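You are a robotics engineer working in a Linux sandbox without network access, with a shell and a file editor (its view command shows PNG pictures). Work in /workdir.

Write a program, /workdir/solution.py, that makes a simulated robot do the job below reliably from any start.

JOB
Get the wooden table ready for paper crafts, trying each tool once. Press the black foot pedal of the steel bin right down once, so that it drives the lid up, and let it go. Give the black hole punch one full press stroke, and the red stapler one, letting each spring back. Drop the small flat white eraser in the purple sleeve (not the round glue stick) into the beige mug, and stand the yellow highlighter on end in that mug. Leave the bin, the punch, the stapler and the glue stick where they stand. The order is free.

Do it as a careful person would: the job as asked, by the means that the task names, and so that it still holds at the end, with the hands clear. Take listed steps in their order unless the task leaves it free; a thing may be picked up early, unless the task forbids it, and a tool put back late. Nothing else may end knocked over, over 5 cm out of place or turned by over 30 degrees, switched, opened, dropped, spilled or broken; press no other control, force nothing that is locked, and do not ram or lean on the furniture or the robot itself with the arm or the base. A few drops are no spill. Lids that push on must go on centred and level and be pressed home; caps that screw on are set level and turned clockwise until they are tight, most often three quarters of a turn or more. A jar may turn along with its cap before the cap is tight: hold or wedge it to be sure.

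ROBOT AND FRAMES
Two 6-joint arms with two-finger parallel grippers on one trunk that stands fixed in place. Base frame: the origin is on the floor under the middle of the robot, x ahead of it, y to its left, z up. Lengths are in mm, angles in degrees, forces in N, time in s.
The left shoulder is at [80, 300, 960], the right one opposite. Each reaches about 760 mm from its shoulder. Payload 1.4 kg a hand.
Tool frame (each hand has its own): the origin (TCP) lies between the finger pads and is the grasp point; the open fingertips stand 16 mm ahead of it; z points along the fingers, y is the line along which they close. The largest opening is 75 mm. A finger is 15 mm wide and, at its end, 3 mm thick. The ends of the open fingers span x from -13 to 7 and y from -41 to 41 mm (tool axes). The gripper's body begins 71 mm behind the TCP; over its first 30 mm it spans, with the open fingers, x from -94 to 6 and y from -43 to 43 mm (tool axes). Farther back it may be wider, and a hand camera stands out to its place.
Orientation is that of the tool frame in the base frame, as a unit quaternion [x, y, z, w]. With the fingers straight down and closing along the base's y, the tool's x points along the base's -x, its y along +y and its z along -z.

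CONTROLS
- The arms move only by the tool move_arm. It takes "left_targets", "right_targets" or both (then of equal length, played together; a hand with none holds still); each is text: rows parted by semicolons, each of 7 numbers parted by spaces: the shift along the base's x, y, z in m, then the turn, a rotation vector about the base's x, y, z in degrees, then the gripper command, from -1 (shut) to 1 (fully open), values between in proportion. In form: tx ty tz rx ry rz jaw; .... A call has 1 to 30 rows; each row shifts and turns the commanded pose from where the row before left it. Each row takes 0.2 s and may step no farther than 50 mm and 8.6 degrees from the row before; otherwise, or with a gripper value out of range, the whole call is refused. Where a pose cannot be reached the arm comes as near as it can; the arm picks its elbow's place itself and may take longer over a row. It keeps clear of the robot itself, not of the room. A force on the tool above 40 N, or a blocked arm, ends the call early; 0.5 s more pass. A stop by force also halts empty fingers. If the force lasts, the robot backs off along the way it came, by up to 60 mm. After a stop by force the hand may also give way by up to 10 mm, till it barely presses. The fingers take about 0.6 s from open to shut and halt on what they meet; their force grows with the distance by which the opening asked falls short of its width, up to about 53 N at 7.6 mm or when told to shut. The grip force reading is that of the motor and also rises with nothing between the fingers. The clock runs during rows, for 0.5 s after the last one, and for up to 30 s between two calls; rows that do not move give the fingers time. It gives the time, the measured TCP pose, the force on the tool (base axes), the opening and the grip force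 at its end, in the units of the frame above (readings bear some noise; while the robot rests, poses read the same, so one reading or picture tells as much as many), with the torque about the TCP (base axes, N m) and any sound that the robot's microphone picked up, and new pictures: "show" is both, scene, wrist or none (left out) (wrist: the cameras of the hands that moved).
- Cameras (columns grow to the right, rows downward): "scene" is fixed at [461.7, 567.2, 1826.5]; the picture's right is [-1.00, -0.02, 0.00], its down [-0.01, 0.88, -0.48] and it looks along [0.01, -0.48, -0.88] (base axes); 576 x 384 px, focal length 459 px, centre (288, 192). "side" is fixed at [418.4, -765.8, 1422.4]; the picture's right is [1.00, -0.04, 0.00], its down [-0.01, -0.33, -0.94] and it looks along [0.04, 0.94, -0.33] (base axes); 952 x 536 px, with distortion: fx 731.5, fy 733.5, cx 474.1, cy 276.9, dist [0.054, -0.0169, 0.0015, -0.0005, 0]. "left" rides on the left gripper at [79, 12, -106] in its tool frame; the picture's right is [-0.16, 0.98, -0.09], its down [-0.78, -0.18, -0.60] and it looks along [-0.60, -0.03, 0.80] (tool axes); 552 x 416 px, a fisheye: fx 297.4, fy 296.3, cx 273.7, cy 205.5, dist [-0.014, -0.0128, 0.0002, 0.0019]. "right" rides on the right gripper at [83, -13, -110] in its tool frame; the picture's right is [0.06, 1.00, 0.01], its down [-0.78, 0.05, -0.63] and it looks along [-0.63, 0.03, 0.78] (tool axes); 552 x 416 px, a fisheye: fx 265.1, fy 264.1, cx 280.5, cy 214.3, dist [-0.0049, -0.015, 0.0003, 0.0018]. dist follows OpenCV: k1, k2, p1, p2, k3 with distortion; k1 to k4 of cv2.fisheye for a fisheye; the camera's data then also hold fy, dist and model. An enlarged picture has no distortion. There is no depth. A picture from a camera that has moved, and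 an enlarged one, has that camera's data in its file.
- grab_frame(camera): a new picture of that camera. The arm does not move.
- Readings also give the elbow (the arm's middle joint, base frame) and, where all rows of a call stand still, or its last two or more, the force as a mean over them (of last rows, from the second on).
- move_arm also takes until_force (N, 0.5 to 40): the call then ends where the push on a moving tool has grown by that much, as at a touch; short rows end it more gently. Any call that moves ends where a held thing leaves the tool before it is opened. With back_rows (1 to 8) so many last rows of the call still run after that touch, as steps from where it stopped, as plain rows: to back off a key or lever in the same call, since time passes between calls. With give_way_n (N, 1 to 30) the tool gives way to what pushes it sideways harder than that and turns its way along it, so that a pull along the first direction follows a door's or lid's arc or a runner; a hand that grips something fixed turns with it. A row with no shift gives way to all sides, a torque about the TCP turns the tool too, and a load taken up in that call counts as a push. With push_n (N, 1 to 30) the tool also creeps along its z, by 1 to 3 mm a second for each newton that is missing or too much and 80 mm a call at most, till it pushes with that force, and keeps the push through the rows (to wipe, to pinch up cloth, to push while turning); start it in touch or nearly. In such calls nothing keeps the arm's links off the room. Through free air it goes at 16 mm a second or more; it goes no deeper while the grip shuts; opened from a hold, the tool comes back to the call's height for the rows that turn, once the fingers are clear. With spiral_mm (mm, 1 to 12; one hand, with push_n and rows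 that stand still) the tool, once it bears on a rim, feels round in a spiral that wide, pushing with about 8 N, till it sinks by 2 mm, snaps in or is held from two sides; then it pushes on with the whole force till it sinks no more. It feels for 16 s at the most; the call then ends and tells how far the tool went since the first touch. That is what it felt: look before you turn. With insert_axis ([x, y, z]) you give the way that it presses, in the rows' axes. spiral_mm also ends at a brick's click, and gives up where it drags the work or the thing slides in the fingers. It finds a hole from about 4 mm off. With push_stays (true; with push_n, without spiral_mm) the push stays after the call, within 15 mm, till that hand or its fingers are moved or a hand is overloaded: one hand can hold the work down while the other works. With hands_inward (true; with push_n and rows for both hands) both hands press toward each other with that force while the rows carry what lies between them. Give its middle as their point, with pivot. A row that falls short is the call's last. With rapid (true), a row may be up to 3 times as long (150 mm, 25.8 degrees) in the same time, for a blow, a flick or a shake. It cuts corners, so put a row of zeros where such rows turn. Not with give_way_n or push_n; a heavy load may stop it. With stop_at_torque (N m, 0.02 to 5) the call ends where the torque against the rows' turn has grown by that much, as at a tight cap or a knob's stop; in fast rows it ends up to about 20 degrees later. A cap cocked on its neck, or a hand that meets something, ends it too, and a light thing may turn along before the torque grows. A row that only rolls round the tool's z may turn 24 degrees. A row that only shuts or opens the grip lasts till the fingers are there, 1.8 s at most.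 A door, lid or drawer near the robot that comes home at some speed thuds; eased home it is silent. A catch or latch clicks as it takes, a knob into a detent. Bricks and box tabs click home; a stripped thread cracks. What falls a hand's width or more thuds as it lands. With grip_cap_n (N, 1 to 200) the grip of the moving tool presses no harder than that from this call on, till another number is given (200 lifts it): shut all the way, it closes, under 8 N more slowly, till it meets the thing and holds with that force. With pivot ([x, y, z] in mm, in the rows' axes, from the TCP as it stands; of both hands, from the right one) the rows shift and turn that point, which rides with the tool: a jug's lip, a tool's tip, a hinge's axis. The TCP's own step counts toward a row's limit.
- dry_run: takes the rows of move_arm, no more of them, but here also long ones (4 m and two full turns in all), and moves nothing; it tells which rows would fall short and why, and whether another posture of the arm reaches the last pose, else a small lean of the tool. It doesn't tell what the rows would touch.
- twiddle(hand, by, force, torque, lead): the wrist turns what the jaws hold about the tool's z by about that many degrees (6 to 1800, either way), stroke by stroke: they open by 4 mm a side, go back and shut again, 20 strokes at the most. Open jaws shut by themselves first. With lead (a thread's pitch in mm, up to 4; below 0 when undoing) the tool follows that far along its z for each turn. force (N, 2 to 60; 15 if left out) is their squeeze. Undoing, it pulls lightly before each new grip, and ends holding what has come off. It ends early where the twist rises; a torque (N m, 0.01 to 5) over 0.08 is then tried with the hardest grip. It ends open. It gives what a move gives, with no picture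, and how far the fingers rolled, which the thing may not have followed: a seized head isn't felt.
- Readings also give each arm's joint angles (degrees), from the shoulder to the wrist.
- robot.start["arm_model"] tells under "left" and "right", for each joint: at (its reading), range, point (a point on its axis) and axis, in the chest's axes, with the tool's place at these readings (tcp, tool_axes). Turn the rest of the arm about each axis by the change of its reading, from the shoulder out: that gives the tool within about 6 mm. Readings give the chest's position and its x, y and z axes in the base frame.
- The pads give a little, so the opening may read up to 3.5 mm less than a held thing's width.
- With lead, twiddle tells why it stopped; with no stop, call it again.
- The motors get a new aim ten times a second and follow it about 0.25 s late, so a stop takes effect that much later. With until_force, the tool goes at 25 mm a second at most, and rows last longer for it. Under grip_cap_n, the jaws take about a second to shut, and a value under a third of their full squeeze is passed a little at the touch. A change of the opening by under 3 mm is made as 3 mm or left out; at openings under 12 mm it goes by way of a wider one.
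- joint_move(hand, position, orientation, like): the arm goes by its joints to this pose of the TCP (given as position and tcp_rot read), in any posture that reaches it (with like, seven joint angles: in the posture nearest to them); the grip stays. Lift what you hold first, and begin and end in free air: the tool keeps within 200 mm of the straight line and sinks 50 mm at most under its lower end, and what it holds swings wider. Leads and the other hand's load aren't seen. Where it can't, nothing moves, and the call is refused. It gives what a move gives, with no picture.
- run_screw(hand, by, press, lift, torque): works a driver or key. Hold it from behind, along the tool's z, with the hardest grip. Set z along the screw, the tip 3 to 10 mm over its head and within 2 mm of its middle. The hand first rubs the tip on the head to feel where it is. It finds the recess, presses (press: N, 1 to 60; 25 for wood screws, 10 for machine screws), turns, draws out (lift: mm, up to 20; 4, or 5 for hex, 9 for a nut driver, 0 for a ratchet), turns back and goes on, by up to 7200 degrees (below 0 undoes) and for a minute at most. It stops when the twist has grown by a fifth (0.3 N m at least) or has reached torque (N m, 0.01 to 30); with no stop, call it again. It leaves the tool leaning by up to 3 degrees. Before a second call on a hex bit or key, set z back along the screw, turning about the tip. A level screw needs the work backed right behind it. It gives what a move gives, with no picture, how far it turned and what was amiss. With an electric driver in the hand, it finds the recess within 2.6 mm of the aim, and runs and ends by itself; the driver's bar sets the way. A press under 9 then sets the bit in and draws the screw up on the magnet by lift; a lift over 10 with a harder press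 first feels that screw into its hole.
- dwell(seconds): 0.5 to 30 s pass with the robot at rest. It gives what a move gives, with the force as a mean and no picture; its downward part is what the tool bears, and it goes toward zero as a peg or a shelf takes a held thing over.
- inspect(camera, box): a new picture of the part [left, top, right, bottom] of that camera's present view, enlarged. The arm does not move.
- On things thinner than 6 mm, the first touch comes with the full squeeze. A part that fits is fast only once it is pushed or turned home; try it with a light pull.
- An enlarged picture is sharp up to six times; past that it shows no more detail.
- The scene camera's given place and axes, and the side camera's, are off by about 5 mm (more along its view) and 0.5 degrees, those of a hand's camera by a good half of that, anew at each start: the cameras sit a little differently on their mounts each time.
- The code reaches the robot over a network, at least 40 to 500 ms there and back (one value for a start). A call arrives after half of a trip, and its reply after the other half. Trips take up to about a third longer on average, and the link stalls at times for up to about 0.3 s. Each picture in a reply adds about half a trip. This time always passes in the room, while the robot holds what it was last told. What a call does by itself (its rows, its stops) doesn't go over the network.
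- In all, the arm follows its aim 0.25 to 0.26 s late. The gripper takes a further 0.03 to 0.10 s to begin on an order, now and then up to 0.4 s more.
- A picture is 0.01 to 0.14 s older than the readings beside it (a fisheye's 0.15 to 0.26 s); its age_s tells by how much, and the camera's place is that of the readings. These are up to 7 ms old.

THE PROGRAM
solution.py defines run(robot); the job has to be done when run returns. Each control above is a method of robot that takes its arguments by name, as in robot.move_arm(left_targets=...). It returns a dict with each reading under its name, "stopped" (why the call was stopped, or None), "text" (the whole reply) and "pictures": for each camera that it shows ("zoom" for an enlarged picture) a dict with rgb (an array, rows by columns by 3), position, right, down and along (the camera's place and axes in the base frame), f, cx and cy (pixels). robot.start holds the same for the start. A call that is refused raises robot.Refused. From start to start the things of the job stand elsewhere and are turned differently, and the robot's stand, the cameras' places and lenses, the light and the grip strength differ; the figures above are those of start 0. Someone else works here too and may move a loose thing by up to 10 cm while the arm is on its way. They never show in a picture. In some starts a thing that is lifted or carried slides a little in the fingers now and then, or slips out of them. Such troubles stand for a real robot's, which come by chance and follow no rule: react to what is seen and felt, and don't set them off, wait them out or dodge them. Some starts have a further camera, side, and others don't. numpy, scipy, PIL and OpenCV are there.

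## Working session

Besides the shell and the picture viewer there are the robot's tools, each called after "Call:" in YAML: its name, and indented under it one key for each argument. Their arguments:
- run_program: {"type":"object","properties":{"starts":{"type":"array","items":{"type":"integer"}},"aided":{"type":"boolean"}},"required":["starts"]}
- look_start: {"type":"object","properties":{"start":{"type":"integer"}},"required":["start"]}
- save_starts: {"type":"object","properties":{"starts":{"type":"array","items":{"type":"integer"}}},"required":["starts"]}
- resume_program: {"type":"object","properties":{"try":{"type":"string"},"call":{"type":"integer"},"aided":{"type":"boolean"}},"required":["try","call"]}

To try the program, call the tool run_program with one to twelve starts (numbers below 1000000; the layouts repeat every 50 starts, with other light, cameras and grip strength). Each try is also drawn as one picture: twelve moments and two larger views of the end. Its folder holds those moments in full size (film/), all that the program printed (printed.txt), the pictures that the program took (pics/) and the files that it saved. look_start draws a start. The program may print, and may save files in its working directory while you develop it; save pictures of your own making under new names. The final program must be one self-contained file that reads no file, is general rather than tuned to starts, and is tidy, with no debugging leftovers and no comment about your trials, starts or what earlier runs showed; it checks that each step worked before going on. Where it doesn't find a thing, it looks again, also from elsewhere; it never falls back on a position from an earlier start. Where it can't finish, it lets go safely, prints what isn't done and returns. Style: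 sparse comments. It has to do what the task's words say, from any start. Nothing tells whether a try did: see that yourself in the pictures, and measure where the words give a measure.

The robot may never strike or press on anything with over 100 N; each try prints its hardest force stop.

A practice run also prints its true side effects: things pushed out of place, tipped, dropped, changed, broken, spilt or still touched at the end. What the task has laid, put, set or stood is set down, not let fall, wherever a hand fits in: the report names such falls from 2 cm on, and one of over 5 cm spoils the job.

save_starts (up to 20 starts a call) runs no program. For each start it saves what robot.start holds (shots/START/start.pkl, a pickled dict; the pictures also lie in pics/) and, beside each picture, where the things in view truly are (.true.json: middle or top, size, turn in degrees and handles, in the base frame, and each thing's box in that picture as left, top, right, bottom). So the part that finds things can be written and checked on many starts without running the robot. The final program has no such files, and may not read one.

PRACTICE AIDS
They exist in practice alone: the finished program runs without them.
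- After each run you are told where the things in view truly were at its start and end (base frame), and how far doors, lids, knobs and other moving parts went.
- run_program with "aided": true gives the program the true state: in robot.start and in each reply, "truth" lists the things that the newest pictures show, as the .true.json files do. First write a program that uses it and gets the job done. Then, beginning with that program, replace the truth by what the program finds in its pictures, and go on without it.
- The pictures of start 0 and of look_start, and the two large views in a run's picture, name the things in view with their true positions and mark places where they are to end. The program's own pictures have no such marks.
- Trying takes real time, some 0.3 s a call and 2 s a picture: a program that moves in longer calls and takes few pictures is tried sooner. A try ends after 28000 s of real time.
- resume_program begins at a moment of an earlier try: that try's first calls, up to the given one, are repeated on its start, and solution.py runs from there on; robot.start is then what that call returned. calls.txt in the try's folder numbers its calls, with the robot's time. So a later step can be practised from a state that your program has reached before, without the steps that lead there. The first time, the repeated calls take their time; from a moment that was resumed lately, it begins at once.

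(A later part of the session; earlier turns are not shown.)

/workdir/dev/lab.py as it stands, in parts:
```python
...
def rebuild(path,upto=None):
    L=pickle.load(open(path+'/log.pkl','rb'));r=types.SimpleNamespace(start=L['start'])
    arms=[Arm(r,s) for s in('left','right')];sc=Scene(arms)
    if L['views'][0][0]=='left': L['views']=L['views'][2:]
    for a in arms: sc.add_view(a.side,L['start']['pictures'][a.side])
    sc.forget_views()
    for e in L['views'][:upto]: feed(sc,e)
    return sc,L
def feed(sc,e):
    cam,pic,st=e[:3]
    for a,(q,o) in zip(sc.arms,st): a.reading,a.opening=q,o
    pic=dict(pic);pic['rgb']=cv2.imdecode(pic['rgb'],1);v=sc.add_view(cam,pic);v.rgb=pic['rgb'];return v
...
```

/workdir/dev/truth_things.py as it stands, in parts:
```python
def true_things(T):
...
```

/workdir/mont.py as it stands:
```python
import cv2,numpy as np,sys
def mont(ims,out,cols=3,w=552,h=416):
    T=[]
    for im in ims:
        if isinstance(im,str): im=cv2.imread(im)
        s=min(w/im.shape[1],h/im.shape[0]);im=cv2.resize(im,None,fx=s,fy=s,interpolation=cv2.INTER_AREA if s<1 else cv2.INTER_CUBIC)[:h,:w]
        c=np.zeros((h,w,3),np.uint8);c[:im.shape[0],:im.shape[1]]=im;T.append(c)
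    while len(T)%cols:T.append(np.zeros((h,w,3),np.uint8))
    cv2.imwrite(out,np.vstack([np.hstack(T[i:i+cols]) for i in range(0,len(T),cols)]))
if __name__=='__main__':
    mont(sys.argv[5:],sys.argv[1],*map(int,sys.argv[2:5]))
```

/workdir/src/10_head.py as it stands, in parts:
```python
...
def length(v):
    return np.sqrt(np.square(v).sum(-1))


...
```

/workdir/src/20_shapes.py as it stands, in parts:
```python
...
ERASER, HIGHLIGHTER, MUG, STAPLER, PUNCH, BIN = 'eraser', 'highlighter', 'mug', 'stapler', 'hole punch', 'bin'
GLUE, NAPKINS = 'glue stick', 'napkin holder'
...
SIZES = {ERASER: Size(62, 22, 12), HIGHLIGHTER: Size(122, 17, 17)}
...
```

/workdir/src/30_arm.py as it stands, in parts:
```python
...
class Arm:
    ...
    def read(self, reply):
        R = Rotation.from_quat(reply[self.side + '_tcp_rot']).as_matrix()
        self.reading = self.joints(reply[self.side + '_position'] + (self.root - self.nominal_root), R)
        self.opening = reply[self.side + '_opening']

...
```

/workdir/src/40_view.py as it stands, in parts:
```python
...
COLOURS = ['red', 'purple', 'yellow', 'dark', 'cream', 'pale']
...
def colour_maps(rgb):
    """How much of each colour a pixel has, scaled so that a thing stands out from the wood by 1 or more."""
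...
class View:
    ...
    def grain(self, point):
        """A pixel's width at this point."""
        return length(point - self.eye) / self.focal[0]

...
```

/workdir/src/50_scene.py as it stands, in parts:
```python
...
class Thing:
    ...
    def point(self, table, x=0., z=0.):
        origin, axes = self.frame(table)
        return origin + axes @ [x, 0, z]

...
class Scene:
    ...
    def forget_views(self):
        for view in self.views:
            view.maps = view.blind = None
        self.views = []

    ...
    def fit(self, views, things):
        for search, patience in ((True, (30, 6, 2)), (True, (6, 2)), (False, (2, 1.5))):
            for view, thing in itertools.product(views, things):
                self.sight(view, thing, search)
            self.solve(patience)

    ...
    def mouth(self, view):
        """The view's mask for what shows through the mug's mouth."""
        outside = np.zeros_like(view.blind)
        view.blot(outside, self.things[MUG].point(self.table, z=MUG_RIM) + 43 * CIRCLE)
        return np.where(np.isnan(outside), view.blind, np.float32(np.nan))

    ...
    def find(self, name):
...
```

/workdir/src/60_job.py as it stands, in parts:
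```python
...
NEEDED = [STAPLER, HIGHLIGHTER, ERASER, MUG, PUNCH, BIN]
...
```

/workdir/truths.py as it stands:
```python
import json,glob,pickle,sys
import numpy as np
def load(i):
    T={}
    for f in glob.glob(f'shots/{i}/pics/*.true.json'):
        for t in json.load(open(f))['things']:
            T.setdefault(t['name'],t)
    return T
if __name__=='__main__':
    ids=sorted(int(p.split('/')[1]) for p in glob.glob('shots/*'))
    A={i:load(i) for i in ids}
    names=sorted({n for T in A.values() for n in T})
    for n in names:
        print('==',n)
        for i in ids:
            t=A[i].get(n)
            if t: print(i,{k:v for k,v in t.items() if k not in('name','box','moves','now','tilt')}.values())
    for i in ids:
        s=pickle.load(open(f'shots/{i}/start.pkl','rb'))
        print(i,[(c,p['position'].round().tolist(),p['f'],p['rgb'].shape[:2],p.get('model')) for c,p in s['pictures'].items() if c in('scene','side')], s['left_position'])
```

```bash
cd /workdir && cat src/50_scene.py; cat dev/logger.py dev/sum.py
```

```text
# What is known of the table and the things on it.

WORK_AREA = np.stack(np.meshgrid(np.arange(-150., 1150, 4), np.arange(-1100., 1100, 4), indexing='ij'), -1)
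JOINT_ERROR = np.array([.4, .5, .5, 2.2, 2, 2]) * DEG
Sighting = namedtuple('Sighting', 'view thing points planes weights noise')


def mount_error(shift, degrees):
    return np.diag([shift, shift, 2.2 * shift] + [degrees * DEG] * 3)


def arm_error(arm):
    """The errors of the joints and the root, which nearly cancel at the TCP in the resting posture."""
    p = arm.pose(arm.reading + np.eye(7, 6) * JOINT_ERROR)[0]
    return np.block([[np.diag(JOINT_ERROR), np.zeros((6, 3))], [(p[6] - p[:6]).T, 2.5 * np.eye(3)]])


def twisted(p, R, twist):
    return p + R @ twist[:3], R @ cv2.Rodrigues(twist[3:])[0]


def grade(contrast):
    """What share of an outline shows, and how well that share matches."""
    shown = np.isfinite(contrast).sum()
    return shown / max(len(contrast), 20), np.nansum(contrast) / max(shown, 1)


class Thing:
    """A shape with its place: x, y, yaw and scale."""

    def __init__(self, shape, place):
        self.shape, self.place, self.columns = shape, np.array(place, float), None

    def frame(self, table):
        return np.r_[self.place[:2], table], turn(2, self.place[2]) * self.place[3]

    def point(self, table, x=0., z=0.):
        origin, axes = self.frame(table)
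        return origin + axes @ [x, 0, z]

    def blocks(self, table):
        yaw, scale = self.place[2:]
        return [Block(*self.point(table, part.middle[0])[:2], yaw, *scale * part.half[:2], scale * part.rounding,
                      table + scale * part.corners[:, 2].max(), part.wall, table + scale * part.corners[:, 2].min())
                for part in self.shape.parts]


class Fingers(Thing):
    """The open fingers, in the tool frame."""

    def __init__(self):
        super().__init__(OPEN_FINGERS, [0, 0, 0, 1])

    def frame(self, table):
        return np.zeros(3), np.eye(3)


class Scene:
    def __init__(self, arms):
        self.arms = arms
        self.state, self.prior, self.firmness, self.covariance = np.zeros(0), np.zeros(0), *np.zeros((2, 0, 0))
        self.table_column = self.unknown(np.diag([30]), 900)
        self.arm_columns = {arm: self.unknown(arm_error(arm)) for arm in arms}
        self.mount_columns = {arm.side: self.unknown(mount_error(1.7, .25)) for arm in arms}
        self.mount_columns.update({camera: self.unknown(mount_error(3.5, .4)) for camera in ('scene', 'side')})
        self.things, self.views, self.sightings = {}, [], []

    @property
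    def table(self):
        return self.state[0]

    def unknown(self, errors, guess=0.):
        guess, covariance = guess + np.zeros(len(errors)), errors @ errors.T
        self.state, self.prior = np.r_[self.state, guess], np.r_[self.prior, guess]
        self.firmness = block_diag(self.firmness, np.linalg.inv(covariance))
        self.covariance = block_diag(self.covariance, covariance)
        return np.arange(len(self.state) - len(errors), len(self.state))

    def table_block(self):
        return Block(0, 0, 0, 5000, 5000, 0, self.table)

    def blocks(self, but=None):
        return [block for name, thing in self.things.items() if name != but for block in thing.blocks(self.table)]

    def forget_views(self):
        for view in self.views:
            view.maps = view.blind = None
        self.views = []

    def add_view(self, camera, picture):
        arm = next((arm for arm in self.arms if arm.side == camera), None)
        view = View(picture, (camera, *np.round(picture['position'] / 40)))
        view.arm, view.columns, view.mount = arm, self.mount_columns[camera], (view.eye, view.axes)
        if arm:
            p, R = arm.pose(arm.reading)
            view.reading, view.mount = arm.reading, ((view.eye + arm.root - arm.nominal_root - p) @ R, R.T @ view.axes)
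            view.columns = np.r_[view.columns, self.unknown(mount_error(1, .15)), self.arm_columns[arm]]
            if arm.opening > WIDEST - 1:
                self.calibrate(camera, picture, view.mount)
        self.place_camera(view)
        for arm in self.arms:
            view.hide_balls(*arm.balls(arm.q, arm.opening))
        self.views.append(view)
        return view

    def calibrate(self, camera, picture, mount):
        """Learns how a hand's camera sits on its mount from where the open fingers show."""
        view = View(picture, None)
        view.arm, view.columns, view.mount = None, self.mount_columns[camera], mount
        self.place_camera(view)
        self.fit([view], [Fingers()])
        view.maps = view.blind = None

    def place_camera(self, view):
        """Sets the camera's pose from the state, and its shift and turn for a change in each unknown."""
        values = self.state[view.columns]
        if view.arm:
            p, R = view.arm.pose(view.reading + values[12:18] + 1e-5 * np.eye(7, 6))
            eye, axes = twisted(*view.mount, values[:6] + values[6:12])
            eyes, view.axes = p + R @ eye + values[18:] + view.arm.nominal_root - view.arm.root, R[-1] @ axes
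            view.eye = eyes[-1]
            by_mount = block_diag(view.axes, view.axes)
            by_joints = np.c_[eyes[:6] - view.eye, Rotation.from_matrix(R[:6] @ R[-1].T).as_rotvec()].T / 1e-5
            view.slopes = np.c_[by_mount, by_mount, by_joints, np.eye(6, 3)]
        else:
            view.eye, view.axes = twisted(*view.mount, values)
            view.slopes = block_diag(view.axes, view.axes)

    def set_state(self, state):
        self.state = state
        for arm, columns in self.arm_columns.items():
            arm.offsets, arm.root = state[columns[:6]], arm.nominal_root + state[columns[6:]]
        for view in {*self.views, *(sighting.view for sighting in self.sightings)}:
            self.place_camera(view)
        for thing in {sighting.thing for sighting in self.sightings if sighting.thing.columns is not None}:
            thing.place = state[thing.columns]

    def misfit(self, view, thing, points, normals):
        """The points' distances from planes through the eye, their slopes, and the unknowns these belong to."""
        rays, arms = points - view.eye, points - thing.point(self.table)
        slopes = np.c_[normals @ (thing.point(1) - thing.point(0)), np.c_[-normals, np.cross(normals, rays)] @ view.slopes]
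        columns = np.r_[self.table_column, view.columns]
        if thing.columns is not None:
            slopes = np.c_[slopes, normals[:, :2], np.cross(arms, normals)[:, 2], (arms * normals).sum(1)]
            columns = np.r_[columns, thing.columns]
        return (rays * normals).sum(1), slopes, columns

    def solve(self, patience):
        for outlier in patience:
            matrix, pull = self.firmness.copy(), self.firmness @ (self.prior - self.state)
            for view, thing, points, planes, weights, noise in self.sightings:
                origin, axes = thing.frame(self.table)
                misfit, slopes, columns = self.misfit(view, thing, origin + points @ axes.T, planes @ view.axes.T)
                weighted = slopes.T * weights / (noise ** 2 + (misfit / outlier) ** 2)
                matrix[np.ix_(columns, columns)] += weighted @ slopes
                pull[columns] -= weighted @ misfit
            self.covariance = np.linalg.inv(matrix)
            self.set_state(self.state + self.covariance @ pull)

    def doubt(self, view, thing):
        """How far from where it is expected the thing may show in this view."""
        point = thing.point(self.table)
        _, slopes, columns = self.misfit(view, thing, np.array([point, point]), axes_across(point - view.eye))
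        return min(45, 3 + 2.5 * np.sqrt(np.trace(slopes @ self.covariance[np.ix_(columns, columns)] @ slopes.T)))

    def mask(self, view, things):
        blind = view.blind.copy()
        for thing in things:
            origin, axes = thing.frame(self.table)
            for part in thing.shape.parts:
                points, normals = view.rim(origin + part.corners @ axes.T, 6)
                view.blot(blind, points + 3 * normals)
        return blind

    def blind_to(self, view, thing):
        """The view's mask, with the things that stand before this one."""
        distance = length(thing.place[:2] - view.eye[:2])
        return self.mask(view, [other for name, other in self.things.items()
                                if name != thing.shape.name and length(other.place[:2] - view.eye[:2]) < distance])

    def in_view(self, view, thing):
        point = thing.point(self.table, z=thing.shape.spots[0].z)
        margin = thing.shape.radius / view.grain(point)
        pixel = view.project(point)
        return (pixel > -margin).all() and (pixel < [view.width + margin, view.height + margin]).all()

    def sight(self, view, thing, search):
        """Measures the thing's edges in this view, after a search nearby if asked."""
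        self.sightings = [s for s in self.sightings if s.view is not view or s.thing is not thing]
        if not self.in_view(view, thing):
            return
        origin, axes = thing.frame(self.table)
        outline, blind, grain = view.outline(thing.shape, origin, axes), self.blind_to(view, thing), view.grain(origin)
        shift = view.slide(outline, blind, self.doubt(view, thing), 3)[1] if search else np.zeros(2)
        share, match = grade(view.contrast(outline, blind, 3, shift[None])[0])
        if share > .25 and match > .45:
            outward, strength = view.edges(outline, blind, shift, (2.5 if search else 1.2) + grain / 2)
            rays = unit(view.displaced(outline.points + outward[:, None] * outline.normals, shift) - view.eye)
            planes = unit(outline.normals - rays * (rays * outline.normals).sum(1)[:, None]) @ view.axes
            weights = strength ** 2 * min(.25, 12 / (strength ** 2).sum())
            points = (outline.points - origin) @ np.linalg.inv(axes).T
            self.sightings.append(Sighting(view, thing, points, planes, weights, .6 + .4 * grain))

    def fit(self, views, things):
        for search, patience in ((True, (30, 6, 2)), (True, (6, 2)), (False, (2, 1.5))):
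            for view, thing in itertools.product(views, things):
                self.sight(view, thing, search)
            self.solve(patience)

    def verdict(self, view, thing, reach=0):
        """Whether the view shows the thing in its place, or within reach of it: yes 1, no -1, can't tell 0."""
        if not self.in_view(view, thing):
            return 0
        outline, blind = view.outline(thing.shape, *thing.frame(self.table)), self.blind_to(view, thing)
        shift = view.slide(outline, blind, reach, 2)[1] if reach else np.zeros(2)
        contrast = view.contrast(outline, blind, 3, shift[None])[0]
        share, match = grade(contrast[outline.parts == 0])
        overall = grade(contrast)[1]
        return int(share > .35 and match > .6 and overall > .5) - int(share > .6 and max(match, overall) < .4)

    def votes(self, name, reach=0):
        return sum(self.verdict(view, self.things[name], reach) for view in self.views)

    def mouth(self, view):
        """The view's mask for what shows through the mug's mouth."""
        outside = np.zeros_like(view.blind)
        view.blot(outside, self.things[MUG].point(self.table, z=MUG_RIM) + 43 * CIRCLE)
        return np.where(np.isnan(outside), view.blind, np.float32(np.nan))

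    def shows_in_mug(self, view, name):
        colour = np.split(view.maps, len(COLOURS))[COLOURS.index(shape_of(name).spots[0].colour)]
        colour = colour[np.isfinite(self.mouth(view))]
        grain = view.grain(self.things[MUG].point(self.table, z=MUG_RIM / 2))
        return len(colour) > 0 and (colour > np.percentile(colour, 30) + .6).sum() * grain ** 2 > 70

    def on_mug_floor(self, view, name):
        """Where the thing lies in the mug, as a block about the mug's middle."""
        floor, blind = self.things[MUG].point(self.table, z=MUG_FLOOR), self.mouth(view)
        fits = [(*view.slide(view.outline(shape_of(name), floor, turn(2, yaw)), blind, 24, 2), yaw)
                for yaw in np.arange(0, 360, 10) * DEG]
        _, shift, yaw = max(fits, key=lambda fit: fit[0])
        x, y, _ = view.displaced(floor[None], shift)[0] - floor
        return Block(x, y, yaw, SIZES[name].length / 2, SIZES[name].width / 2, 0, MUG_RIM, 0, -MUG_RIM)

    def in_hand(self, arm, hold):
        """The hold that fits the views best, if the thing may have swung or slid between the fingers."""
        (p, R), size = arm.pose(arm.q), SIZES[hold.name]

        def evidence(change):
            swing, slide, lift, flip = change
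            changed = hold.changed(swing * DEG, slide, lift)
            axes = R @ turn(1, -changed.angle) @ turn(2, flip * DEG)
            origin = p + R @ changed.middle - size.height / 2 * axes[:, 2]
            return sum(view.slide(view.outline(shape_of(hold.name), origin, axes), view.blind, 3 if view.arm else 6, 2)[0]
                       for view in self.views) - length(change[:3]) / 10

        best = np.zeros(4)
        for steps in (grid(range(-39, 40, 3), [0], [0], [0]), grid([0], range(-96, 49, 4), [0], (0, 180)),
                      grid((-3, -1.5, 0, 1.5, 3), [0], (-3, 0, 3), [0])):
            best = max(best + steps, key=evidence)
        return hold.changed(best[0] * DEG, *best[1:3])

    def places(self, shape, spot, count):
        """Where on the table the views agree best that this spot of colour lies."""
        points = np.dstack([WORK_AREA, np.full(WORK_AREA.shape[:2], self.table + spot.z)])
        span = np.arange(-int(spot.ring / 4 + spot.width), int(spot.ring / 4 + spot.width) + 1) * 4.
        off = (np.hypot(*np.meshgrid(span, span)) - spot.ring) / spot.width
        kernels = [kernel / kernel.sum() for kernel in (np.exp(-off ** 2), np.exp(-off ** 2 / 4))]
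        votes = np.zeros(points.shape[:2], np.float32)
        for view in self.views:
            blind = self.mask(view, [thing for name, thing in self.things.items() if name != shape.name])
            colour = view.colour(COLOURS.index(spot.colour), view.project(points), blind)
            layers = np.dstack([np.nan_to_num(colour), np.isfinite(colour)]).astype(np.float32)
            if spot.slim:
                broad = cv2.morphologyEx(np.nan_to_num(colour, nan=9), cv2.MORPH_OPEN, np.ones((11, 11)))
                layers[..., 0] = np.maximum(layers[..., 0] - broad, 0)
            inner, outer = (cv2.filter2D(layers, -1, kernel) for kernel in kernels)
            excess = np.maximum(inner[..., 0] - inner[..., 1] * outer[..., 0] / np.maximum(outer[..., 1], .01), 0)
            votes += excess / (excess + .5)
        votes[np.min([length(WORK_AREA - arm.root[:2]) for arm in self.arms], 0) > 1000] = 0
        for block in TRUNK + self.blocks(but=shape.name):
            votes[block.footprint().gap(points) < 10 + spot.ring] = 0
        peaks = np.flatnonzero((votes == cv2.dilate(votes, np.ones((15, 15)))) & (votes > .01))
        return list(WORK_AREA.reshape(-1, 2)[peaks[np.argsort(-votes.flat[peaks])[:count]]])

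    def guess(self, shape, spot, place):
        """The evidence for the shape with its spot near this place, and the thing turned as fits best."""
        unturned = Thing(shape, [*place, 0, 1])
        views = [(view, self.blind_to(view, unturned), 8 + spot.width / 4 + self.doubt(view, unturned))
                 for view in self.views if self.in_view(view, unturned)]

        def evidence(yaw, width):
            thing = Thing(shape, [*place - spot.x * turn(2, yaw)[:2, 0], yaw, 1])
            outlines = (view.outline(shape, *thing.frame(self.table), 7) for view, _, _ in views)
            return sum(max(view.slide(outline, blind, reach, width)[0], 0)
                       for outline, (view, blind, reach) in zip(outlines, views)), thing

        step = min(14 / shape.radius, 20 * DEG)
        coarse = sorted(np.arange(0, 2 * np.pi, step), key=lambda yaw: -evidence(yaw, 5)[0])[:4]
        return max((evidence(yaw + change * step, 3) for yaw in coarse for change in (-1 / 3, 0, 1 / 3)),
                   key=lambda pair: pair[0])

    def adopt(self, thing):
        """Fits a guessed thing to the views, and keeps it if it stands free and shows from two stations."""
        thing.columns = self.unknown(np.diag([12, 12, .15, thing.shape.size_error]), thing.place)
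        before = self.state, self.covariance, self.sightings
        self.fit(self.views, [thing])
        verdicts = [self.verdict(view, thing) for view in self.views]
        stations = {view.station for view, verdict in zip(self.views, verdicts) if verdict > 0}
        free = all(block.footprint().gap(thing.point(self.table)) > 5 for block in self.blocks(but=thing.shape.name))
        if free and len(stations) > 1 and sum(verdicts) > 0:
            self.things[thing.shape.name] = thing
            return True
        state, self.covariance, self.sightings = before
        self.set_state(state)
        return False

    def leads(self, name, count):
        """Shapes, spots and places to try for a thing, the likeliest first."""
        ranked = [(rank, shape, spot, place) for shape in SHAPES if shape.name == name for spot in shape.spots
                  for rank, place in enumerate(self.places(shape, spot, count))]
        return [lead[1:] for lead in sorted(ranked, key=lambda lead: lead[0])]

    def find(self, name):
        for shape, spot, place in self.leads(name, 3):
            rivals = [other for other in SHAPES if other is not shape and other.spots[0].colour == spot.colour == 'purple']
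            guesses = [self.guess(shape, spot, place)] + [self.guess(other, other.spots[0], place) for other in rivals]
            thing = max(guesses, key=lambda pair: pair[0])[1]
            if thing.shape.name == name and self.adopt(thing):
                return True
        return False




import pickle, traceback
LOG = dict(views=[], truth={}, notes=[])
np.set_printoptions(precision=1, suppress=True, linewidth=190)
def note(*a):
    LOG['notes'].append(f"[{LOG.get('calls', 0)}|{len(LOG['views']) - 2}] " + ' '.join(map(str, a)))
def hook(cls, name, before=None, after=None):
    f = getattr(cls, name)
    def g(*a, **k):
        if before: before(*a, **k)
        r = f(*a, **k)
        if after: after(r, *a, **k)
        return r
    setattr(cls, name, g)
def _view(self, camera, picture):
    pic = dict(picture); pic['rgb'] = cv2.imencode('.png', picture['rgb'])[1]
    LOG['views'].append((camera, pic, [(a.reading.copy(), a.opening) for a in self.arms], dict(LOG['truth']), len(self.views), list(self.things), LOG.get('hold')))
hook(Scene, 'add_view', _view)
def _err(sc, n):
    try:
        W, z = true_things(LOG['truth']); d = sc.things[n].place - W[n].place
        return f'err({d[0]:.0f},{d[1]:.0f},{sc.table - z:.0f},{(d[2] / DEG + 180) % 360 - 180:.0f})'
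    except KeyError: return ''
hook(Scene, 'find', None, lambda r, s, n, *a: note('find', n, r and s.things[n].place, _err(s, n)))
hook(Workshop, 'all_in_place', None, lambda r, s, a, n: note('in place', n, r, {k[:3]: s.scene.votes(k) for k in s.scene.things}, _err(s.scene, n)))
def _plan(p, s, n, *a):
    R = np.reshape(p.turns, (-1, 3, 3))[-1]; LOG['plan'] = p; LOG['scene'] = s.scene; LOG['hold'] = p.hold and tuple(p.hold)
    note('plan', n, p.arm.side, f'cost {p.cost:.0f} tilt {tilt(R):.0f} bank {np.arcsin(R[2, 1]) / DEG:.0f}', p.hold and round(p.hold.angle / DEG), p.direct, p.way(s.scene.table)[-1] / DEG)
hook(Workshop, 'approach', None, _plan)
def _moved(r, a, *x, **k):
    p = LOG.get('plan')
    if not p or p.arm is not a: return
    P, R = a.pose(a.q); d = P - p.goal(LOG['scene'].table)
    if length(d) > 60: return
    n = p.thing.shape.name; T = LOG['truth']; key = {BIN: 'trash can pedal', PUNCH: 'hole punch lever', STAPLER: 'stapler arm'}.get(n)
    R0 = np.reshape(p.turns, (-1, 3, 3))[-1]
    extra = (T.get(key, {}).get('now'), T.get('trash can lid', {}).get('now') if n == BIN else '', f"F={np.array(LOG.get('forces', [])[1:])}") if key else ()
    note('   at', d @ turn(2, p.thing.place[2]), f'rot {angle_between(R, R0) / DEG:.0f} lag {angle_between(R, a.pose(a.aim)[1]) / DEG:.0f} aimz {a.pose(a.aim)[0][2] - P[2]:.0f} open {a.opening}', LOG['last'].get(a.side + '_ft_force'), *extra, LOG['last'].get('sound', ''))
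    LOG['forces'] = []
hook(Arm, 'follow', None, _moved)
hook(Arm, 'rest', None, _moved)
hook(Arm, 'strained', lambda a, q, f: q.ndim == 1 and LOG.setdefault('forces', []).append(round(-f[2], 1)))
hook(Workshop, 'still_there', None, lambda r, s, a, n: r or note('GONE', n))
def _inhand(r, s, a, h):
    p, R = a.pose(a.q); T = LOG['truth']; e = ''
    if h.name in T and 'mug' in T:
        W, z = true_things(T); e = (T[h.name]['centre'] + np.r_[(s.things[MUG].place - W[MUG].place)[:2], s.table - z] - p) @ R
    note('in hand', h.name, h.middle, round(h.angle / DEG), '->', r.middle, round(r.angle / DEG), 'true', e)
hook(Scene, 'in_hand', None, _inhand)
def _floor(r, s, v, n):
    T = LOG['truth']; e = ''
    if n in T and 'mug' in T: e = np.r_[T[n]['centre'][:2] - true_things(T)[0][MUG].place[:2], T[n]['yaw'] % 360]
    note('on floor', np.r_[r[:2], r[2] / DEG], 'true', e, 'eye', v.eye - s.things[MUG].point(s.table))
hook(Scene, 'on_mug_floor', None, _floor)
hook(Scene, 'shows_in_mug', None, lambda r, s, v, n: note('shows', n, r))
hook(Workshop, 'bear_down', None, lambda r, s, p, t, a, d: note('depths', p.thing.shape.name, np.array(d[2:])))
hook(Workshop, 'lay_down', lambda s: (note('LAY'), LOG.pop('plan', 0)))
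hook(Trouble, '__init__', lambda s, *a: note('TROUBLE', *a))

class Spy:
    def __init__(s, r):
        s.r = r; s.start = r.start; s.Refused = r.Refused; s.note(r.start); LOG['start'] = r.start; LOG['calls'] = 0
    def note(s, reply):
        LOG['calls'] = LOG.get('calls', 0) + 1
        for t in reply.get('truth') or []:
            o = LOG['truth'].get(t['name'])
            if o and 'size' in t and 'centre' in t and length(np.subtract(t['centre'], o['centre'])) > 4: note('      truth', t['name'], o['centre'], '->', t['centre'], t['yaw'], t['tilt'])
            LOG['truth'][t['name']] = t
        LOG['last'] = reply
        return reply
    def __getattr__(s, k):
        return lambda **kw: s.note(getattr(s.r, k)(**kw))

_run = run
def run(robot):
    try: _run(Spy(robot))
    except Exception: traceback.print_exc(limit=-3); note(traceback.format_exc())
    finally:
        LOG.pop('plan', 0); LOG.pop('scene', 0)
        pickle.dump(LOG, open('log.pkl', 'wb')); open('notes.txt', 'w').write('\n'.join(LOG['notes']) + '\n')
import sys,re,pickle,numpy as np
for p in sys.argv[1:]:
    N=open(p+'/notes.txt').read().split('\n');o=[];cur=None;mx={}
    for l in N:
        if '] plan ' in l:
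            m=re.search(r'plan (.*) (left|right) cost (\d+) tilt (\d+)',l);cur=m[1][:3];o.append(f'{cur}:{m[2][0]}{m[3]}t{m[4]}');rows=[]
        m=re.search(r'at \[(.*?)\].*\] (-?[\d.]+) .*F=\[(.+?)\]',l)
        if m: rows.append((float(m[2]),[float(x) for x in m[3].split()],float(m[1].split()[0])))
        if '] depths' in l:
            t=l.split('[')[-1].strip(' ]').split()[-1]
            if rows:
                full={'bin':6,'hol':15.7,'sta':8.9}[cur];f=[r[1][0] for r in rows if r[0]>=full]
                o[-1]+=f"({max(r[0] for r in rows)}@{f[0] if f else '!!!'} F{rows[-1][1]} x{rows[-1][2]:.0f} tr{t})"
            else: o[-1]+=f'(tr{t})'
        if re.search('TROUBLE|GONE|LAY|Error|in place.* False|shows.*False',l) or re.search(r'find (?!napk).*False',l): o.append('{'+re.sub(r'\{.*','',l)[:75]+'}')
        if 'on floor' in l: o.append(re.sub(' +',' ',l.split('on floor')[1].split('eye')[0]))
    T=pickle.load(open(p+'/log.pkl','rb'))['truth']
    if 'highlighter' in T:
        h=np.ptp(T['highlighter']['foot_top_z']);o.append(f'lean{np.degrees(np.arccos(min(1,h/123.2)))+8:.0f}' if h<121.5 else 'upright')
    print(p[5:],*o,'|',open(p+'/printed.txt').read().strip().split('\n')[-1],N[-2].split('|')[0])
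```

```bash
cd /workdir && ls runs | tail -12; for s in 1 3 12 14 15 20 22 30 36; do echo "== $s"; awk '/plan highlighter/{f=1} f' runs/016_start$s/notes.txt | grep -E "plan|in hand|truth|shows" | cut -c1-200 | tail -7; done; cat dev/pics.py
```

```text
015_start1
016_start1
016_start12
016_start14
016_start15
016_start20
016_start22
016_start26
016_start3
016_start30
016_start36
017_start26
== 1
[154|44]       truth highlighter [579.0, 293.0, 963.0] -> [680.0, 148.0, 1098.0] 164.0 105
[157|46] plan mug left cost 9 tilt 58 bank -1 30 True [-13.5  47.9  44.8  29.3  -1.5   0.3]
[159|48] in hand highlighter [36.4  0.  30.1] 30 -> [32.2  0.  28.9] 32 true [37.3  0.1 31.3]
[160|48]       truth highlighter [680.0, 148.0, 1098.0] -> [694.0, 143.0, 992.0] 146.0 92
[161|48]       truth highlighter [694.0, 143.0, 992.0] -> [698.0, 140.0, 976.0] 145.0 92
[162|48]       truth highlighter [698.0, 140.0, 976.0] -> [703.0, 137.0, 976.0] 154.0 93
[171|51] shows highlighter True
== 3
[116|26]       truth highlighter [521.0, 431.0, 947.0] -> [598.0, 274.0, 1072.0] -135.0 87
[119|28] plan mug left cost 18 tilt 65 bank -5 20 True [ -0.9  13.3 106.4  -4.3  -1.3  -5.4]
[121|30] in hand highlighter [39.5  0.  26.1] 20 -> [39.5  0.  26.1] 20 true [41.4 -0.1 27.3]
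[122|30]       truth highlighter [598.0, 274.0, 1072.0] -> [598.0, 275.0, 975.0] -127.0 88
[123|30]       truth highlighter [598.0, 275.0, 975.0] -> [602.0, 275.0, 957.0] -122.0 89
[129|32]       truth highlighter [604.0, 275.0, 957.0] -> [604.0, 270.0, 957.0] -93.0 90
[133|33] shows highlighter True
== 12
[120|31]       truth highlighter [31.0, 847.0, 962.0] -> [261.0, 824.0, 1092.0] -27.0 78
[123|33] plan mug left cost 29 tilt 55 bank -11 30 True [ 68.3  22.3  83.4  20.   11.8 -21.8]
[125|35] in hand highlighter [36.4  0.  32.3] 30 -> [31.4  0.  32.9] 30 true [29.   3.4 32.9]
[126|35]       truth highlighter [261.0, 824.0, 1091.0] -> [261.0, 821.0, 983.0] -28.0 78
[127|35]       truth highlighter [261.0, 821.0, 983.0] -> [261.0, 820.0, 974.0] -28.0 78
[130|37]       truth highlighter [261.0, 820.0, 974.0] -> [252.0, 812.0, 962.0] -6.0 74
[134|38] shows highlighter True
== 14
[148|34]       truth highlighter [506.0, 221.0, 953.0] -> [614.0, 156.0, 1089.0] -149.0 100
[152|37] plan mug left cost 35 tilt 52 bank 9 30 True [-17.1  39.2  59.3  29.4   6.8   6.3]
[154|39] in hand highlighter [36.4  0.  30.1] 30 -> [36.4  0.  29.4] 33 true [33.8  0.1 29. ]
[155|39]       truth highlighter [614.0, 156.0, 1089.0] -> [627.0, 150.0, 981.0] -74.0 88
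[156|39]       truth highlighter [627.0, 150.0, 981.0] -> [634.0, 150.0, 962.0] -74.0 88
[163|41]       truth highlighter [638.0, 145.0, 960.0] -> [637.0, 140.0, 950.0] -79.0 82
[166|42] shows highlighter True
== 15
[100|27]       truth highlighter [536.0, 255.0, 978.0] -> [573.0, 128.0, 1086.0] -59.0 83
[104|30] plan mug left cost 25 tilt 60 bank 7 20 True [-17.6  17.6  93.3   9.5  -7.9  12.4]
[106|32] in hand highlighter [39.5  0.  26.1] 20 -> [43.2  0.  27.5] 20 true [42.8  1.  28.8]
[107|32]       truth highlighter [573.0, 128.0, 1086.0] -> [573.0, 128.0, 980.0] -60.0 83
[108|32]       truth highlighter [573.0, 128.0, 980.0] -> [577.0, 127.0, 976.0] -64.0 84
[113|34]       truth highlighter [577.0, 126.0, 976.0] -> [577.0, 108.0, 970.0] -82.0 87
[117|35] shows highlighter True
== 20
[146|37] plan mug left cost 36 tilt 62 bank 5 30 True [-4.  56.1 35.5 28.7 19.2 -4.8]
[148|39] in hand highlighter [36.4  0.  30.1] 30 -> [36.4  0.  30.1] 30 true [36.  -0.4 29. ]
[149|39]       truth highlighter [718.0, 309.0, 1087.0] -> [734.0, 310.0, 984.0] 55.0 96
[150|39]       truth highlighter [734.0, 310.0, 984.0] -> [738.0, 310.0, 965.0] 56.0 95
[151|39]       truth highlighter [738.0, 310.0, 965.0] -> [744.0, 310.0, 965.0] 48.0 97
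[157|42]       truth highlighter [742.0, 310.0, 965.0] -> [719.0, 300.0, 957.0] 36.0 125
[161|43] shows highlighter True
== 22
[271|89]       truth highlighter [681.0, 283.0, 903.0] -> [665.0, 290.0, 948.0] -58.0 59
[272|89]       truth highlighter [665.0, 290.0, 948.0] -> [620.0, 180.0, 1069.0] -168.0 89
[276|92] plan mug left cost 1 tilt 58 bank -1 30 True [-11.3  27.   83.2  11.7  -3.4   1.5]
[278|94] in hand highlighter [36.4  0.  32.3] 30 -> [33.9  0.  35.8] 32 true [36.9  1.2 33.3]
[279|94]       truth highlighter [620.0, 180.0, 1069.0] -> [620.0, 180.0, 966.0] -164.0 89
[280|94]       truth highlighter [620.0, 180.0, 966.0] -> [622.0, 179.0, 960.0] -146.0 89
[290|98] shows highlighter True
== 30
[122|30] plan mug left cost 31 tilt 63 bank -5 30 True [ -5.1  52.4  40.8  26.8 -24.2   8. ]
[124|32] in hand highlighter [36.4  0.  32.3] 30 -> [33.7  0.  28.6] 32 true [31.9  0.7 29.6]
[125|32]       truth highlighter [695.0, 175.0, 1093.0] -> [713.0, 172.0, 994.0] -63.0 97
[126|32]       truth highlighter [713.0, 172.0, 994.0] -> [716.0, 170.0, 976.0] -64.0 97
[127|32]       truth highlighter [716.0, 170.0, 976.0] -> [717.0, 170.0, 971.0] -63.0 97
[131|35]       truth highlighter [720.0, 170.0, 971.0] -> [704.0, 186.0, 966.0] -50.0 114
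[135|36] shows highlighter True
== 36
[121|27]       truth highlighter [580.0, 262.0, 974.0] -> [675.0, 178.0, 1099.0] -157.0 94
[124|29] plan mug left cost 37 tilt 59 bank 5 20 True [-15.2  50.   43.1  29.1  15.3  -3.1]
[126|31] in hand highlighter [39.5  0.  24.2] 20 -> [41.4  0.  29.5] 21 true [36.6  0.8 22.8]
[127|31]       truth highlighter [675.0, 178.0, 1099.0] -> [692.0, 173.0, 992.0] -31.0 82
[128|31]       truth highlighter [692.0, 173.0, 992.0] -> [697.0, 171.0, 974.0] -32.0 82
[134|33]       truth highlighter [701.0, 170.0, 971.0] -> [710.0, 160.0, 966.0] -43.0 78
[138|34] shows highlighter True
exec(open('dev/lab.py').read())
# usage: pics.py out cols w h run:idx,idx ...
ims=[]
for a in sys.argv[5:]:
    p,ix=a.split(':');L=pickle.load(open('runs/'+p+'/log.pkl','rb'))
    if ix=='?': print(p,[(i,v[0][:2]+('z' if 'dist' not in v[1] and v[1]['f']>900 else '')) for i,v in enumerate(L['views'])]);continue
    for i in map(int,ix.split(',')):
        im=cv2.imdecode(L['views'][i][1]['rgb'],1)[...,::-1];w,h=int(sys.argv[3]),int(sys.argv[4]);k=min(w/im.shape[1],h/im.shape[0])
        im=cv2.resize(im,None,fx=k,fy=k,interpolation=cv2.INTER_AREA if k<1 else cv2.INTER_CUBIC)[:h,:w];c=np.zeros((h,w,3),np.uint8);c[:im.shape[0],:im.shape[1]]=im
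        cv2.putText(c,f'{p}:{i}',(3,14),0,.45,(0,255,255),1);ims.append(c)
if ims:
    n=int(sys.argv[2]);ims+=[ims[0]*0]*(-len(ims)%n)
    cv2.imwrite('view/'+sys.argv[1]+'.png',np.vstack([np.hstack(ims[i:i+n]) for i in range(0,len(ims),n)]))
```

```bash
cd /workdir && grep -n "shows\|plan mug" runs/016_start1/notes.txt | head -8; python3 dev/pics.py a 3 480 360 016_start1:26,27,28,29,30 016_start36:24 
```

```text
66:[94|21] plan mug left cost 62 tilt 65 bank 0 20 True [-14.1  38.2  64.9  11.9  -0.1   0. ]
73:[103|24] shows eraser False
74:[105|26] shows eraser False
75:[105|26] shows eraser False
76:[108|27] shows eraser False
99:[157|46] plan mug left cost 9 tilt 58 bank -1 30 True [-13.5  47.9  44.8  29.3  -1.5   0.3]
110:[171|51] shows highlighter True
```

View /workdir/view/a.png

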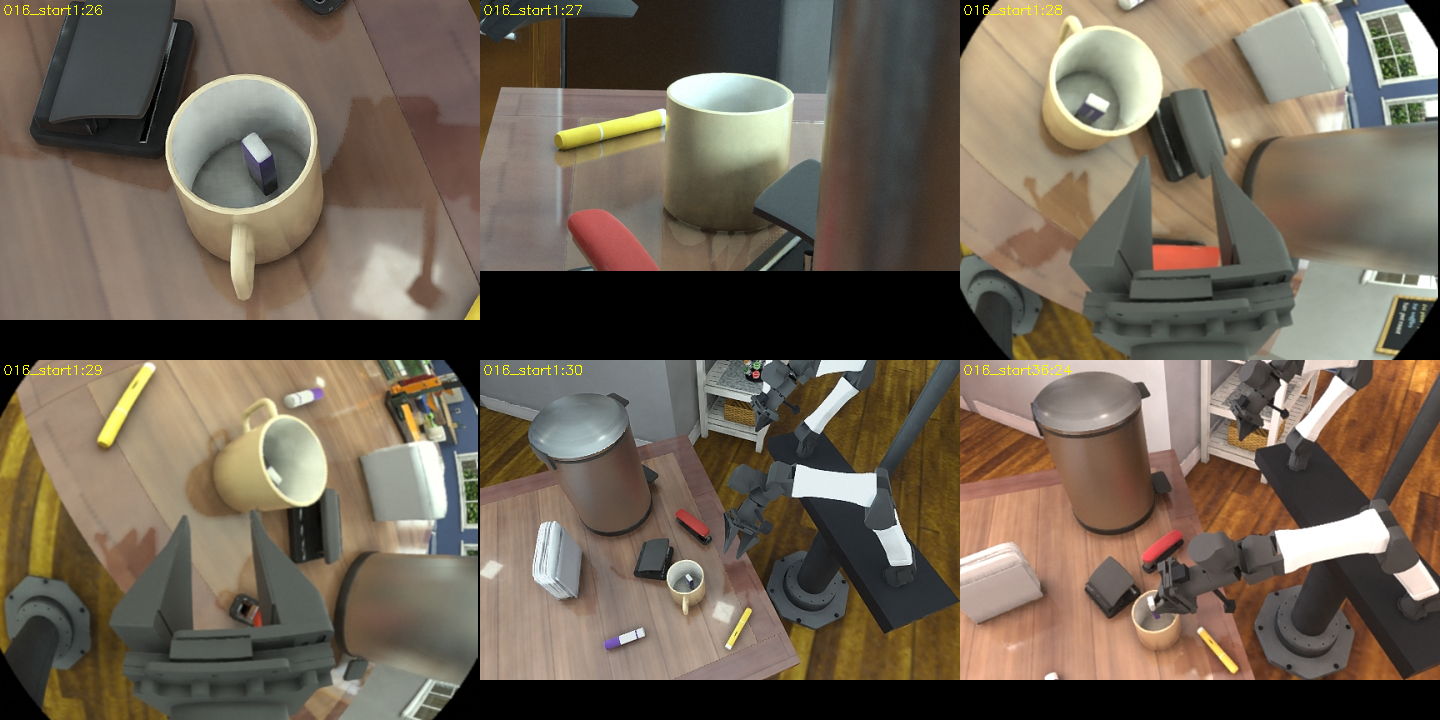

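```bash
cd /workdir && cat dev/lab.py dev/truth_things.py dev/ptest.py dev/exp_head.py
```

```text
import os;os.environ['OMP_NUM_THREADS']=os.environ['OPENBLAS_NUM_THREADS']='1'
import sys,glob,pickle,time,types;sys.path[:0]=['.','dev']
for _f in sorted(glob.glob('src/*.py')): exec(compile(open(_f).read(),_f,'exec'))
cv2.setNumThreads(1)
from mont import mont
from truths import load
np.set_printoptions(precision=1,suppress=True,linewidth=190)
exec(open('dev/truth_things.py').read())
def rebuild(path,upto=None):
    L=pickle.load(open(path+'/log.pkl','rb'));r=types.SimpleNamespace(start=L['start'])
    arms=[Arm(r,s) for s in('left','right')];sc=Scene(arms)
    if L['views'][0][0]=='left': L['views']=L['views'][2:]
    for a in arms: sc.add_view(a.side,L['start']['pictures'][a.side])
    sc.forget_views()
    for e in L['views'][:upto]: feed(sc,e)
    return sc,L
def feed(sc,e):
    cam,pic,st=e[:3]
    for a,(q,o) in zip(sc.arms,st): a.reading,a.opening=q,o
    pic=dict(pic);pic['rgb']=cv2.imdecode(pic['rgb'],1);v=sc.add_view(cam,pic);v.rgb=pic['rgb'];return v
def draw(sc,v,things=None,k=1):
    im=cv2.resize(v.rgb[...,::-1],None,fx=k,fy=k,interpolation=cv2.INTER_CUBIC)
    m=cv2.resize(np.isnan(v.blind).astype(np.uint8),None,fx=k,fy=k)>0;im[m]=im[m]//2+np.uint8([60,0,0])
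    for t in things or sc.things.values():
        if not sc.in_view(v,t): continue
        o=v.outline(t.shape,*t.frame(sc.table));c=v.contrast(o,sc.blind_to(v,t),3)[0]
        for u,cc in zip(v.project(o.points),c):
            if np.isfinite(cc): cv2.circle(im,tuple(((u+.5)*k-.5).round().astype(int).tolist()),k-1,(0,255,0) if cc>.5 else (255,0,255),-1)
    return im
def errors(sc,T):
    W,z=true_things(T);o=[f'z{sc.table-z:+.0f}']
    for n in NEEDED+[GLUE,NAPKINS]:
        t=sc.things.get(n)
        if t is None: o.append(n[:4]+':NONE');continue
        vd=[sc.verdict(v,t) for v in sc.views];s=f'+{vd.count(1)}'+(f'-{vd.count(-1)}' if -1 in vd else '')
        if n in W:
            d=t.place-W[n].place;a=(d[2]/DEG+180)%360-180
            o.append(f'{n[:4]}{s}({d[0]:.0f},{d[1]:.0f},{a:.0f})'+('!!' if length(d[:2])>15 or abs(a)>8 and n!=GLUE else ''))
        else: o.append(n[:4]+s)
    return ' '.join(o)
def replay(path,upto):
    sc,L=rebuild(path,0);V=L['views'];n=max(i for i,v in enumerate(V) if not v[5])+1
    for e in V[:n]: feed(sc,e)
    for k in NEEDED+[GLUE,NAPKINS]: sc.find(k)
    sc.fit(sc.views,sc.things.values())
    for e in V[n:upto]:
        if e[4]==0: sc.forget_views()
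        for k in list(sc.things):
            if k not in e[5]: del sc.things[k]
        for k in e[5]:
            if k not in sc.things: sc.find(k)
        v=feed(sc,e);sc.fit([v],sc.things.values())
    return sc,L
def true_things(T):
    S = {s.name: s for s in SHAPES[::-1]}; W = {}
    z = T['stapler arm']['pivot'][2] - 24 if 'stapler' not in T else T['stapler']['foot_top_z'][0]
    for n in (ERASER, HIGHLIGHTER):
        if n in T: W[n] = Thing(S[n], [*T[n]['centre'][:2], T[n]['yaw'] * DEG, 1])
    if 'mug' in T:
        y = T['mug']['yaw'] * DEG; W[MUG] = Thing(S[MUG], [*(T['mug']['centre'] - 18.5 * turn(2, y)[:, 0])[:2], y, 1])
    elif 'cart mug' in T:
        t = T['cart mug']; W[MUG] = Thing(S[MUG], [*t.get('top', t.get('centre'))[:2], t['yaw'] * DEG, 1])
    for n, k, px, hx in ((STAPLER, 'stapler arm', -59, 40), (PUNCH, 'hole punch lever', -27, 35), (BIN, 'trash can pedal', None, 153)):
        if k in T:
            h = np.array(T[k]['handles'][0]); d = (h - T[k]['pivot'])[:2]; s = length(d) / (hx - px) if px else 1
            a = np.cross(T[k]['axis'], UP)[:2]; d = unit(a * np.sign(a @ d))
            W[n] = Thing(S[n], [*(h[:2] - hx * s * d), np.arctan2(d[1], d[0]), s])
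    if GLUE in T:
        t = T[GLUE]; W[GLUE] = Thing([s for s in SHAPES if s.name == GLUE][int(np.ptp(t['foot_top_z']) < 50)], [*t['centre'][:2], t['yaw'] * DEG, 1])
    return W, z
exec(open('dev/lab.py').read())
def RR(p): return np.reshape(p.turns,(-1,3,3))[-1]
def desc(p): return f"{p.arm.side[0]}{p.cost:.0f}/t{tilt(RR(p)):.0f}" if np.isfinite(p.cost) else 'NONE'
for i in map(int,sys.argv[1:]):
    r=types.SimpleNamespace(start=pickle.load(open(f'shots/{i}/start.pkl','rb')));arms=[Arm(r,s) for s in('left','right')];sc=Scene(arms)
    sc.things,sc.state[0]=true_things(load(i));pl=Planner(sc);o=[];t=time.time()
    if MUG not in sc.things: sc.things[MUG]=Thing(SHAPES[3],[251,813,162*DEG,1])
    for th in sc.things.values():
        og,ax=th.frame(0);pl.on_table+=list((og+np.vstack([p.corners for p in th.shape.parts])@ax.T)[:,:2])
    for n in LEVERS: o.append(n[:3]+':'+desc(pl.press(n)))
    for n in SIZES:
      for k in range(3):
        p=pl.pick(n,40+60*k)
        if not np.isfinite(p.cost): o.append(n[:3]+':NONE');break
        s=f"{n[:3]}:{desc(p)} b{np.arcsin(abs(RR(p)[2,1]))/DEG:.0f} l{p.hold.angle/DEG:.0f}>"
        if p.direct:
            d=pl.deliver(p.arm,p.hold)
            o.append(s+desc(d)+(f" h{(d.offsets[-1]+RR(d)@p.hold.middle)[2]:.0f}" if n==ERASER else f" lean{np.arccos(min(1,-RR(d)[2]@p.hold.axis))/DEG:.0f}"));break
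        d=pl.lay(p.arm,p.hold);o.append(s+f'lay{length(d.thing.place[:2]-sc.things[n].place[:2]):.0f}');sc.things[n].place=d.thing.place
      del sc.things[n]
    print(i,*o,f'{time.time()-t:.0f}s',sep=' | ',flush=True)
np.set_printoptions(precision=1, suppress=True, linewidth=190)
def setup(robot, side):
    robot.start.setdefault('pictures', {}).update(robot.grab_frame(camera=side)['pictures'])
    return Arm(robot, side)
def zoom(robot, cam, point, radius, name, marks=()):
    whole = View(robot.grab_frame(camera=cam)['pictures'][cam], None)
    size, pixel = np.array([whole.width, whole.height]), whole.project(point)
    half = np.minimum(radius / whole.grain(point) * size / whole.height, size / 2)
    c = np.clip(pixel, half, size - half)
    pic = robot.inspect(camera=cam, box=np.r_[c - half, c + half].astype(int).tolist())['pictures']['zoom']
    im = pic['rgb'][..., ::-1].copy(); v = View(pic, None)
    for m in marks: cv2.circle(im, tuple(v.project(m).round().astype(int).tolist()), 2, (0, 255, 0), -1)
    cv2.imwrite(name + '.png', im)
def lags(a, r):
    p, R = a.pose(a.q + 1e-5 * np.eye(7, 6)); J = np.c_[p[:6] - p[6], 1000 * Rotation.from_matrix(R[:6] @ R[6].T).as_rotvec()] / 1e-5
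    return -J @ np.r_[r[a.side + '_ft_force'], r[a.side + '_wrist_torque']] / STIFFNESS / DEG
class Tell:
    def __init__(s, r): s.r = r; s.start = r.start; s.a = None
    def __getattr__(s, k):
        def f(**kw):
            if k == 'move_arm': kw.setdefault('show', 'scene')
            r = getattr(s.r, k)(**kw); a = s.a
            if a and k == 'move_arm':
                a.read(r); p, R = a.pose(a.q)
                print(s.tag, p - s.p0, round(angle_between(R, s.R0) / DEG, 1), r[a.side + '_ft_force'], lags(a, r), [t.get('now') for t in r.get('truth') or [] if t['name'] == 'hole punch lever'], (r['stopped'] or '')[:55], r['clock'])
            return r
        return f
def begin(robot, side):
    t = Tell(robot); a = setup(t, side); a.jaws = 0; t.a = a; t.tag = ''; t.p0, t.R0 = a.pose(a.q); return t, a
```

```bash
cd /workdir && cat > dev/inmug.py <<'E'
exec(open('dev/lab.py').read())
out=[]
for path in sys.argv[2:]:
    sc,L=rebuild(path,0);V=L['views'];n=max(i for i,v in enumerate(V[:15]) if not v[5])+1
    def rec(v,e,i):
        if MUG not in sc.things or 'mug' not in e[3]: return
        m=np.isfinite(sc.mouth(v));g=v.grain(sc.things[MUG].point(sc.table,z=50))
        if m.sum()*g*g<3000: return
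        W,z=true_things(e[3]);ins=[k in W and length(W[k].place[:2]-W[MUG].place[:2])<45 and e[3][k]['centre'][2]<z+75 for k in SIZES]
        air=[k in W and e[3][k]['centre'][2]>z+75 for k in SIZES]
        d=v.eye-sc.things[MUG].point(sc.table)
        r,c=np.nonzero(m);s=np.s_[max(r.min()-4,0):r.max()+4,max(c.min()-4,0):c.max()+4]
        out.append(dict(path=path,i=i,cam=e[0],rgb=v.rgb[s].copy(),m=m[s].copy(),g=g,ins=ins,air=air,ang=np.degrees(np.arctan2(length(d[:2]),d[2]))))
    vs=[feed(sc,e) for e in V[:n]]
    for k in NEEDED+[GLUE,NAPKINS]: sc.find(k)
    sc.fit(sc.views,sc.things.values())
    for i,(v,e) in enumerate(zip(vs,V)): rec(v,e,i)
    for i,e in enumerate(V[n:60],n):
        if e[4]==0: sc.forget_views()
        for k in list(sc.things):
            if k not in e[5]: del sc.things[k]
        for k in e[5]:
            if k not in sc.things: sc.find(k)
        v=feed(sc,e);sc.fit([v],sc.things.values());rec(v,e,i)
pickle.dump(out,open(sys.argv[1],'wb'))
E
(python3 dev/inmug.py /tmp/im1.pkl runs/016_start{1,3,12,14,15} & python3 dev/inmug.py /tmp/im2.pkl runs/016_start{20,26,30,36}; wait)
cat > dev/inmug2.py <<'E'
exec(open('dev/lab.py').read())
D=sum((pickle.load(open(f,'rb')) for f in glob.glob('/tmp/im?.pkl')),[])
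def stat(c,d,area=70):
    c=c[d['m']];return np.sort(c)[-int(area/d['g']**2)-1]-np.percentile(c,30)
for p in sorted({d['path'] for d in D}):
    for j,col in enumerate(('purple','yellow')):
        o={0:[],1:[]}
        for d in D:
            if d['path']==p and not d['air'][j] and d['ang']<40 and d['g']<1.5: o[int(d['ins'][j])].append(stat(np.split(colour_maps(d['rgb']),6)[COLOURS.index(col)],d))
        print(p[9:],col,'neg',np.round(o[0],2).astype(float).round(2).tolist(),'pos',np.round(o[1],2).astype(float).round(2).tolist())
E
python3 dev/inmug2.py
```

```text
start1 purple neg [] pos [0.22, 0.39, 0.23, 0.0, 0.0, 0.3, 0.14, 0.62, 0.0, 0.31, 0.18]
start1 yellow neg [0.25, 0.15, 0.26, 0.25, 0.17, 0.13, 0.12, 0.29, 0.07] pos [2.48]
start12 purple neg [] pos [1.41, 0.95]
start12 yellow neg [0.25, 0.28] pos [2.24]
start14 purple neg [] pos [2.2, 0.0, 1.78]
start14 yellow neg [0.0, 0.0] pos [2.36]
start15 purple neg [0.0, 0.0, 0.0] pos [1.84, 1.43]
start15 yellow neg [0.1, 0.07, 0.08, 0.08, 0.08] pos [2.56]
start20 purple neg [] pos [1.25, 0.0, 0.0, 0.0]
start20 yellow neg [0.22, 0.22] pos [1.32]
start26 purple neg [] pos []
start26 yellow neg [] pos []
start3 purple neg [] pos [1.61, 0.0, 1.05, 1.42]
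start3 yellow neg [0.19, 0.62, 0.56] pos [2.9]
start30 purple neg [] pos [1.55, 1.16]
start30 yellow neg [0.26] pos [2.75]
start36 purple neg [] pos [1.52, 1.92, 0.24]
start36 yellow neg [0.45] pos [2.25]
```

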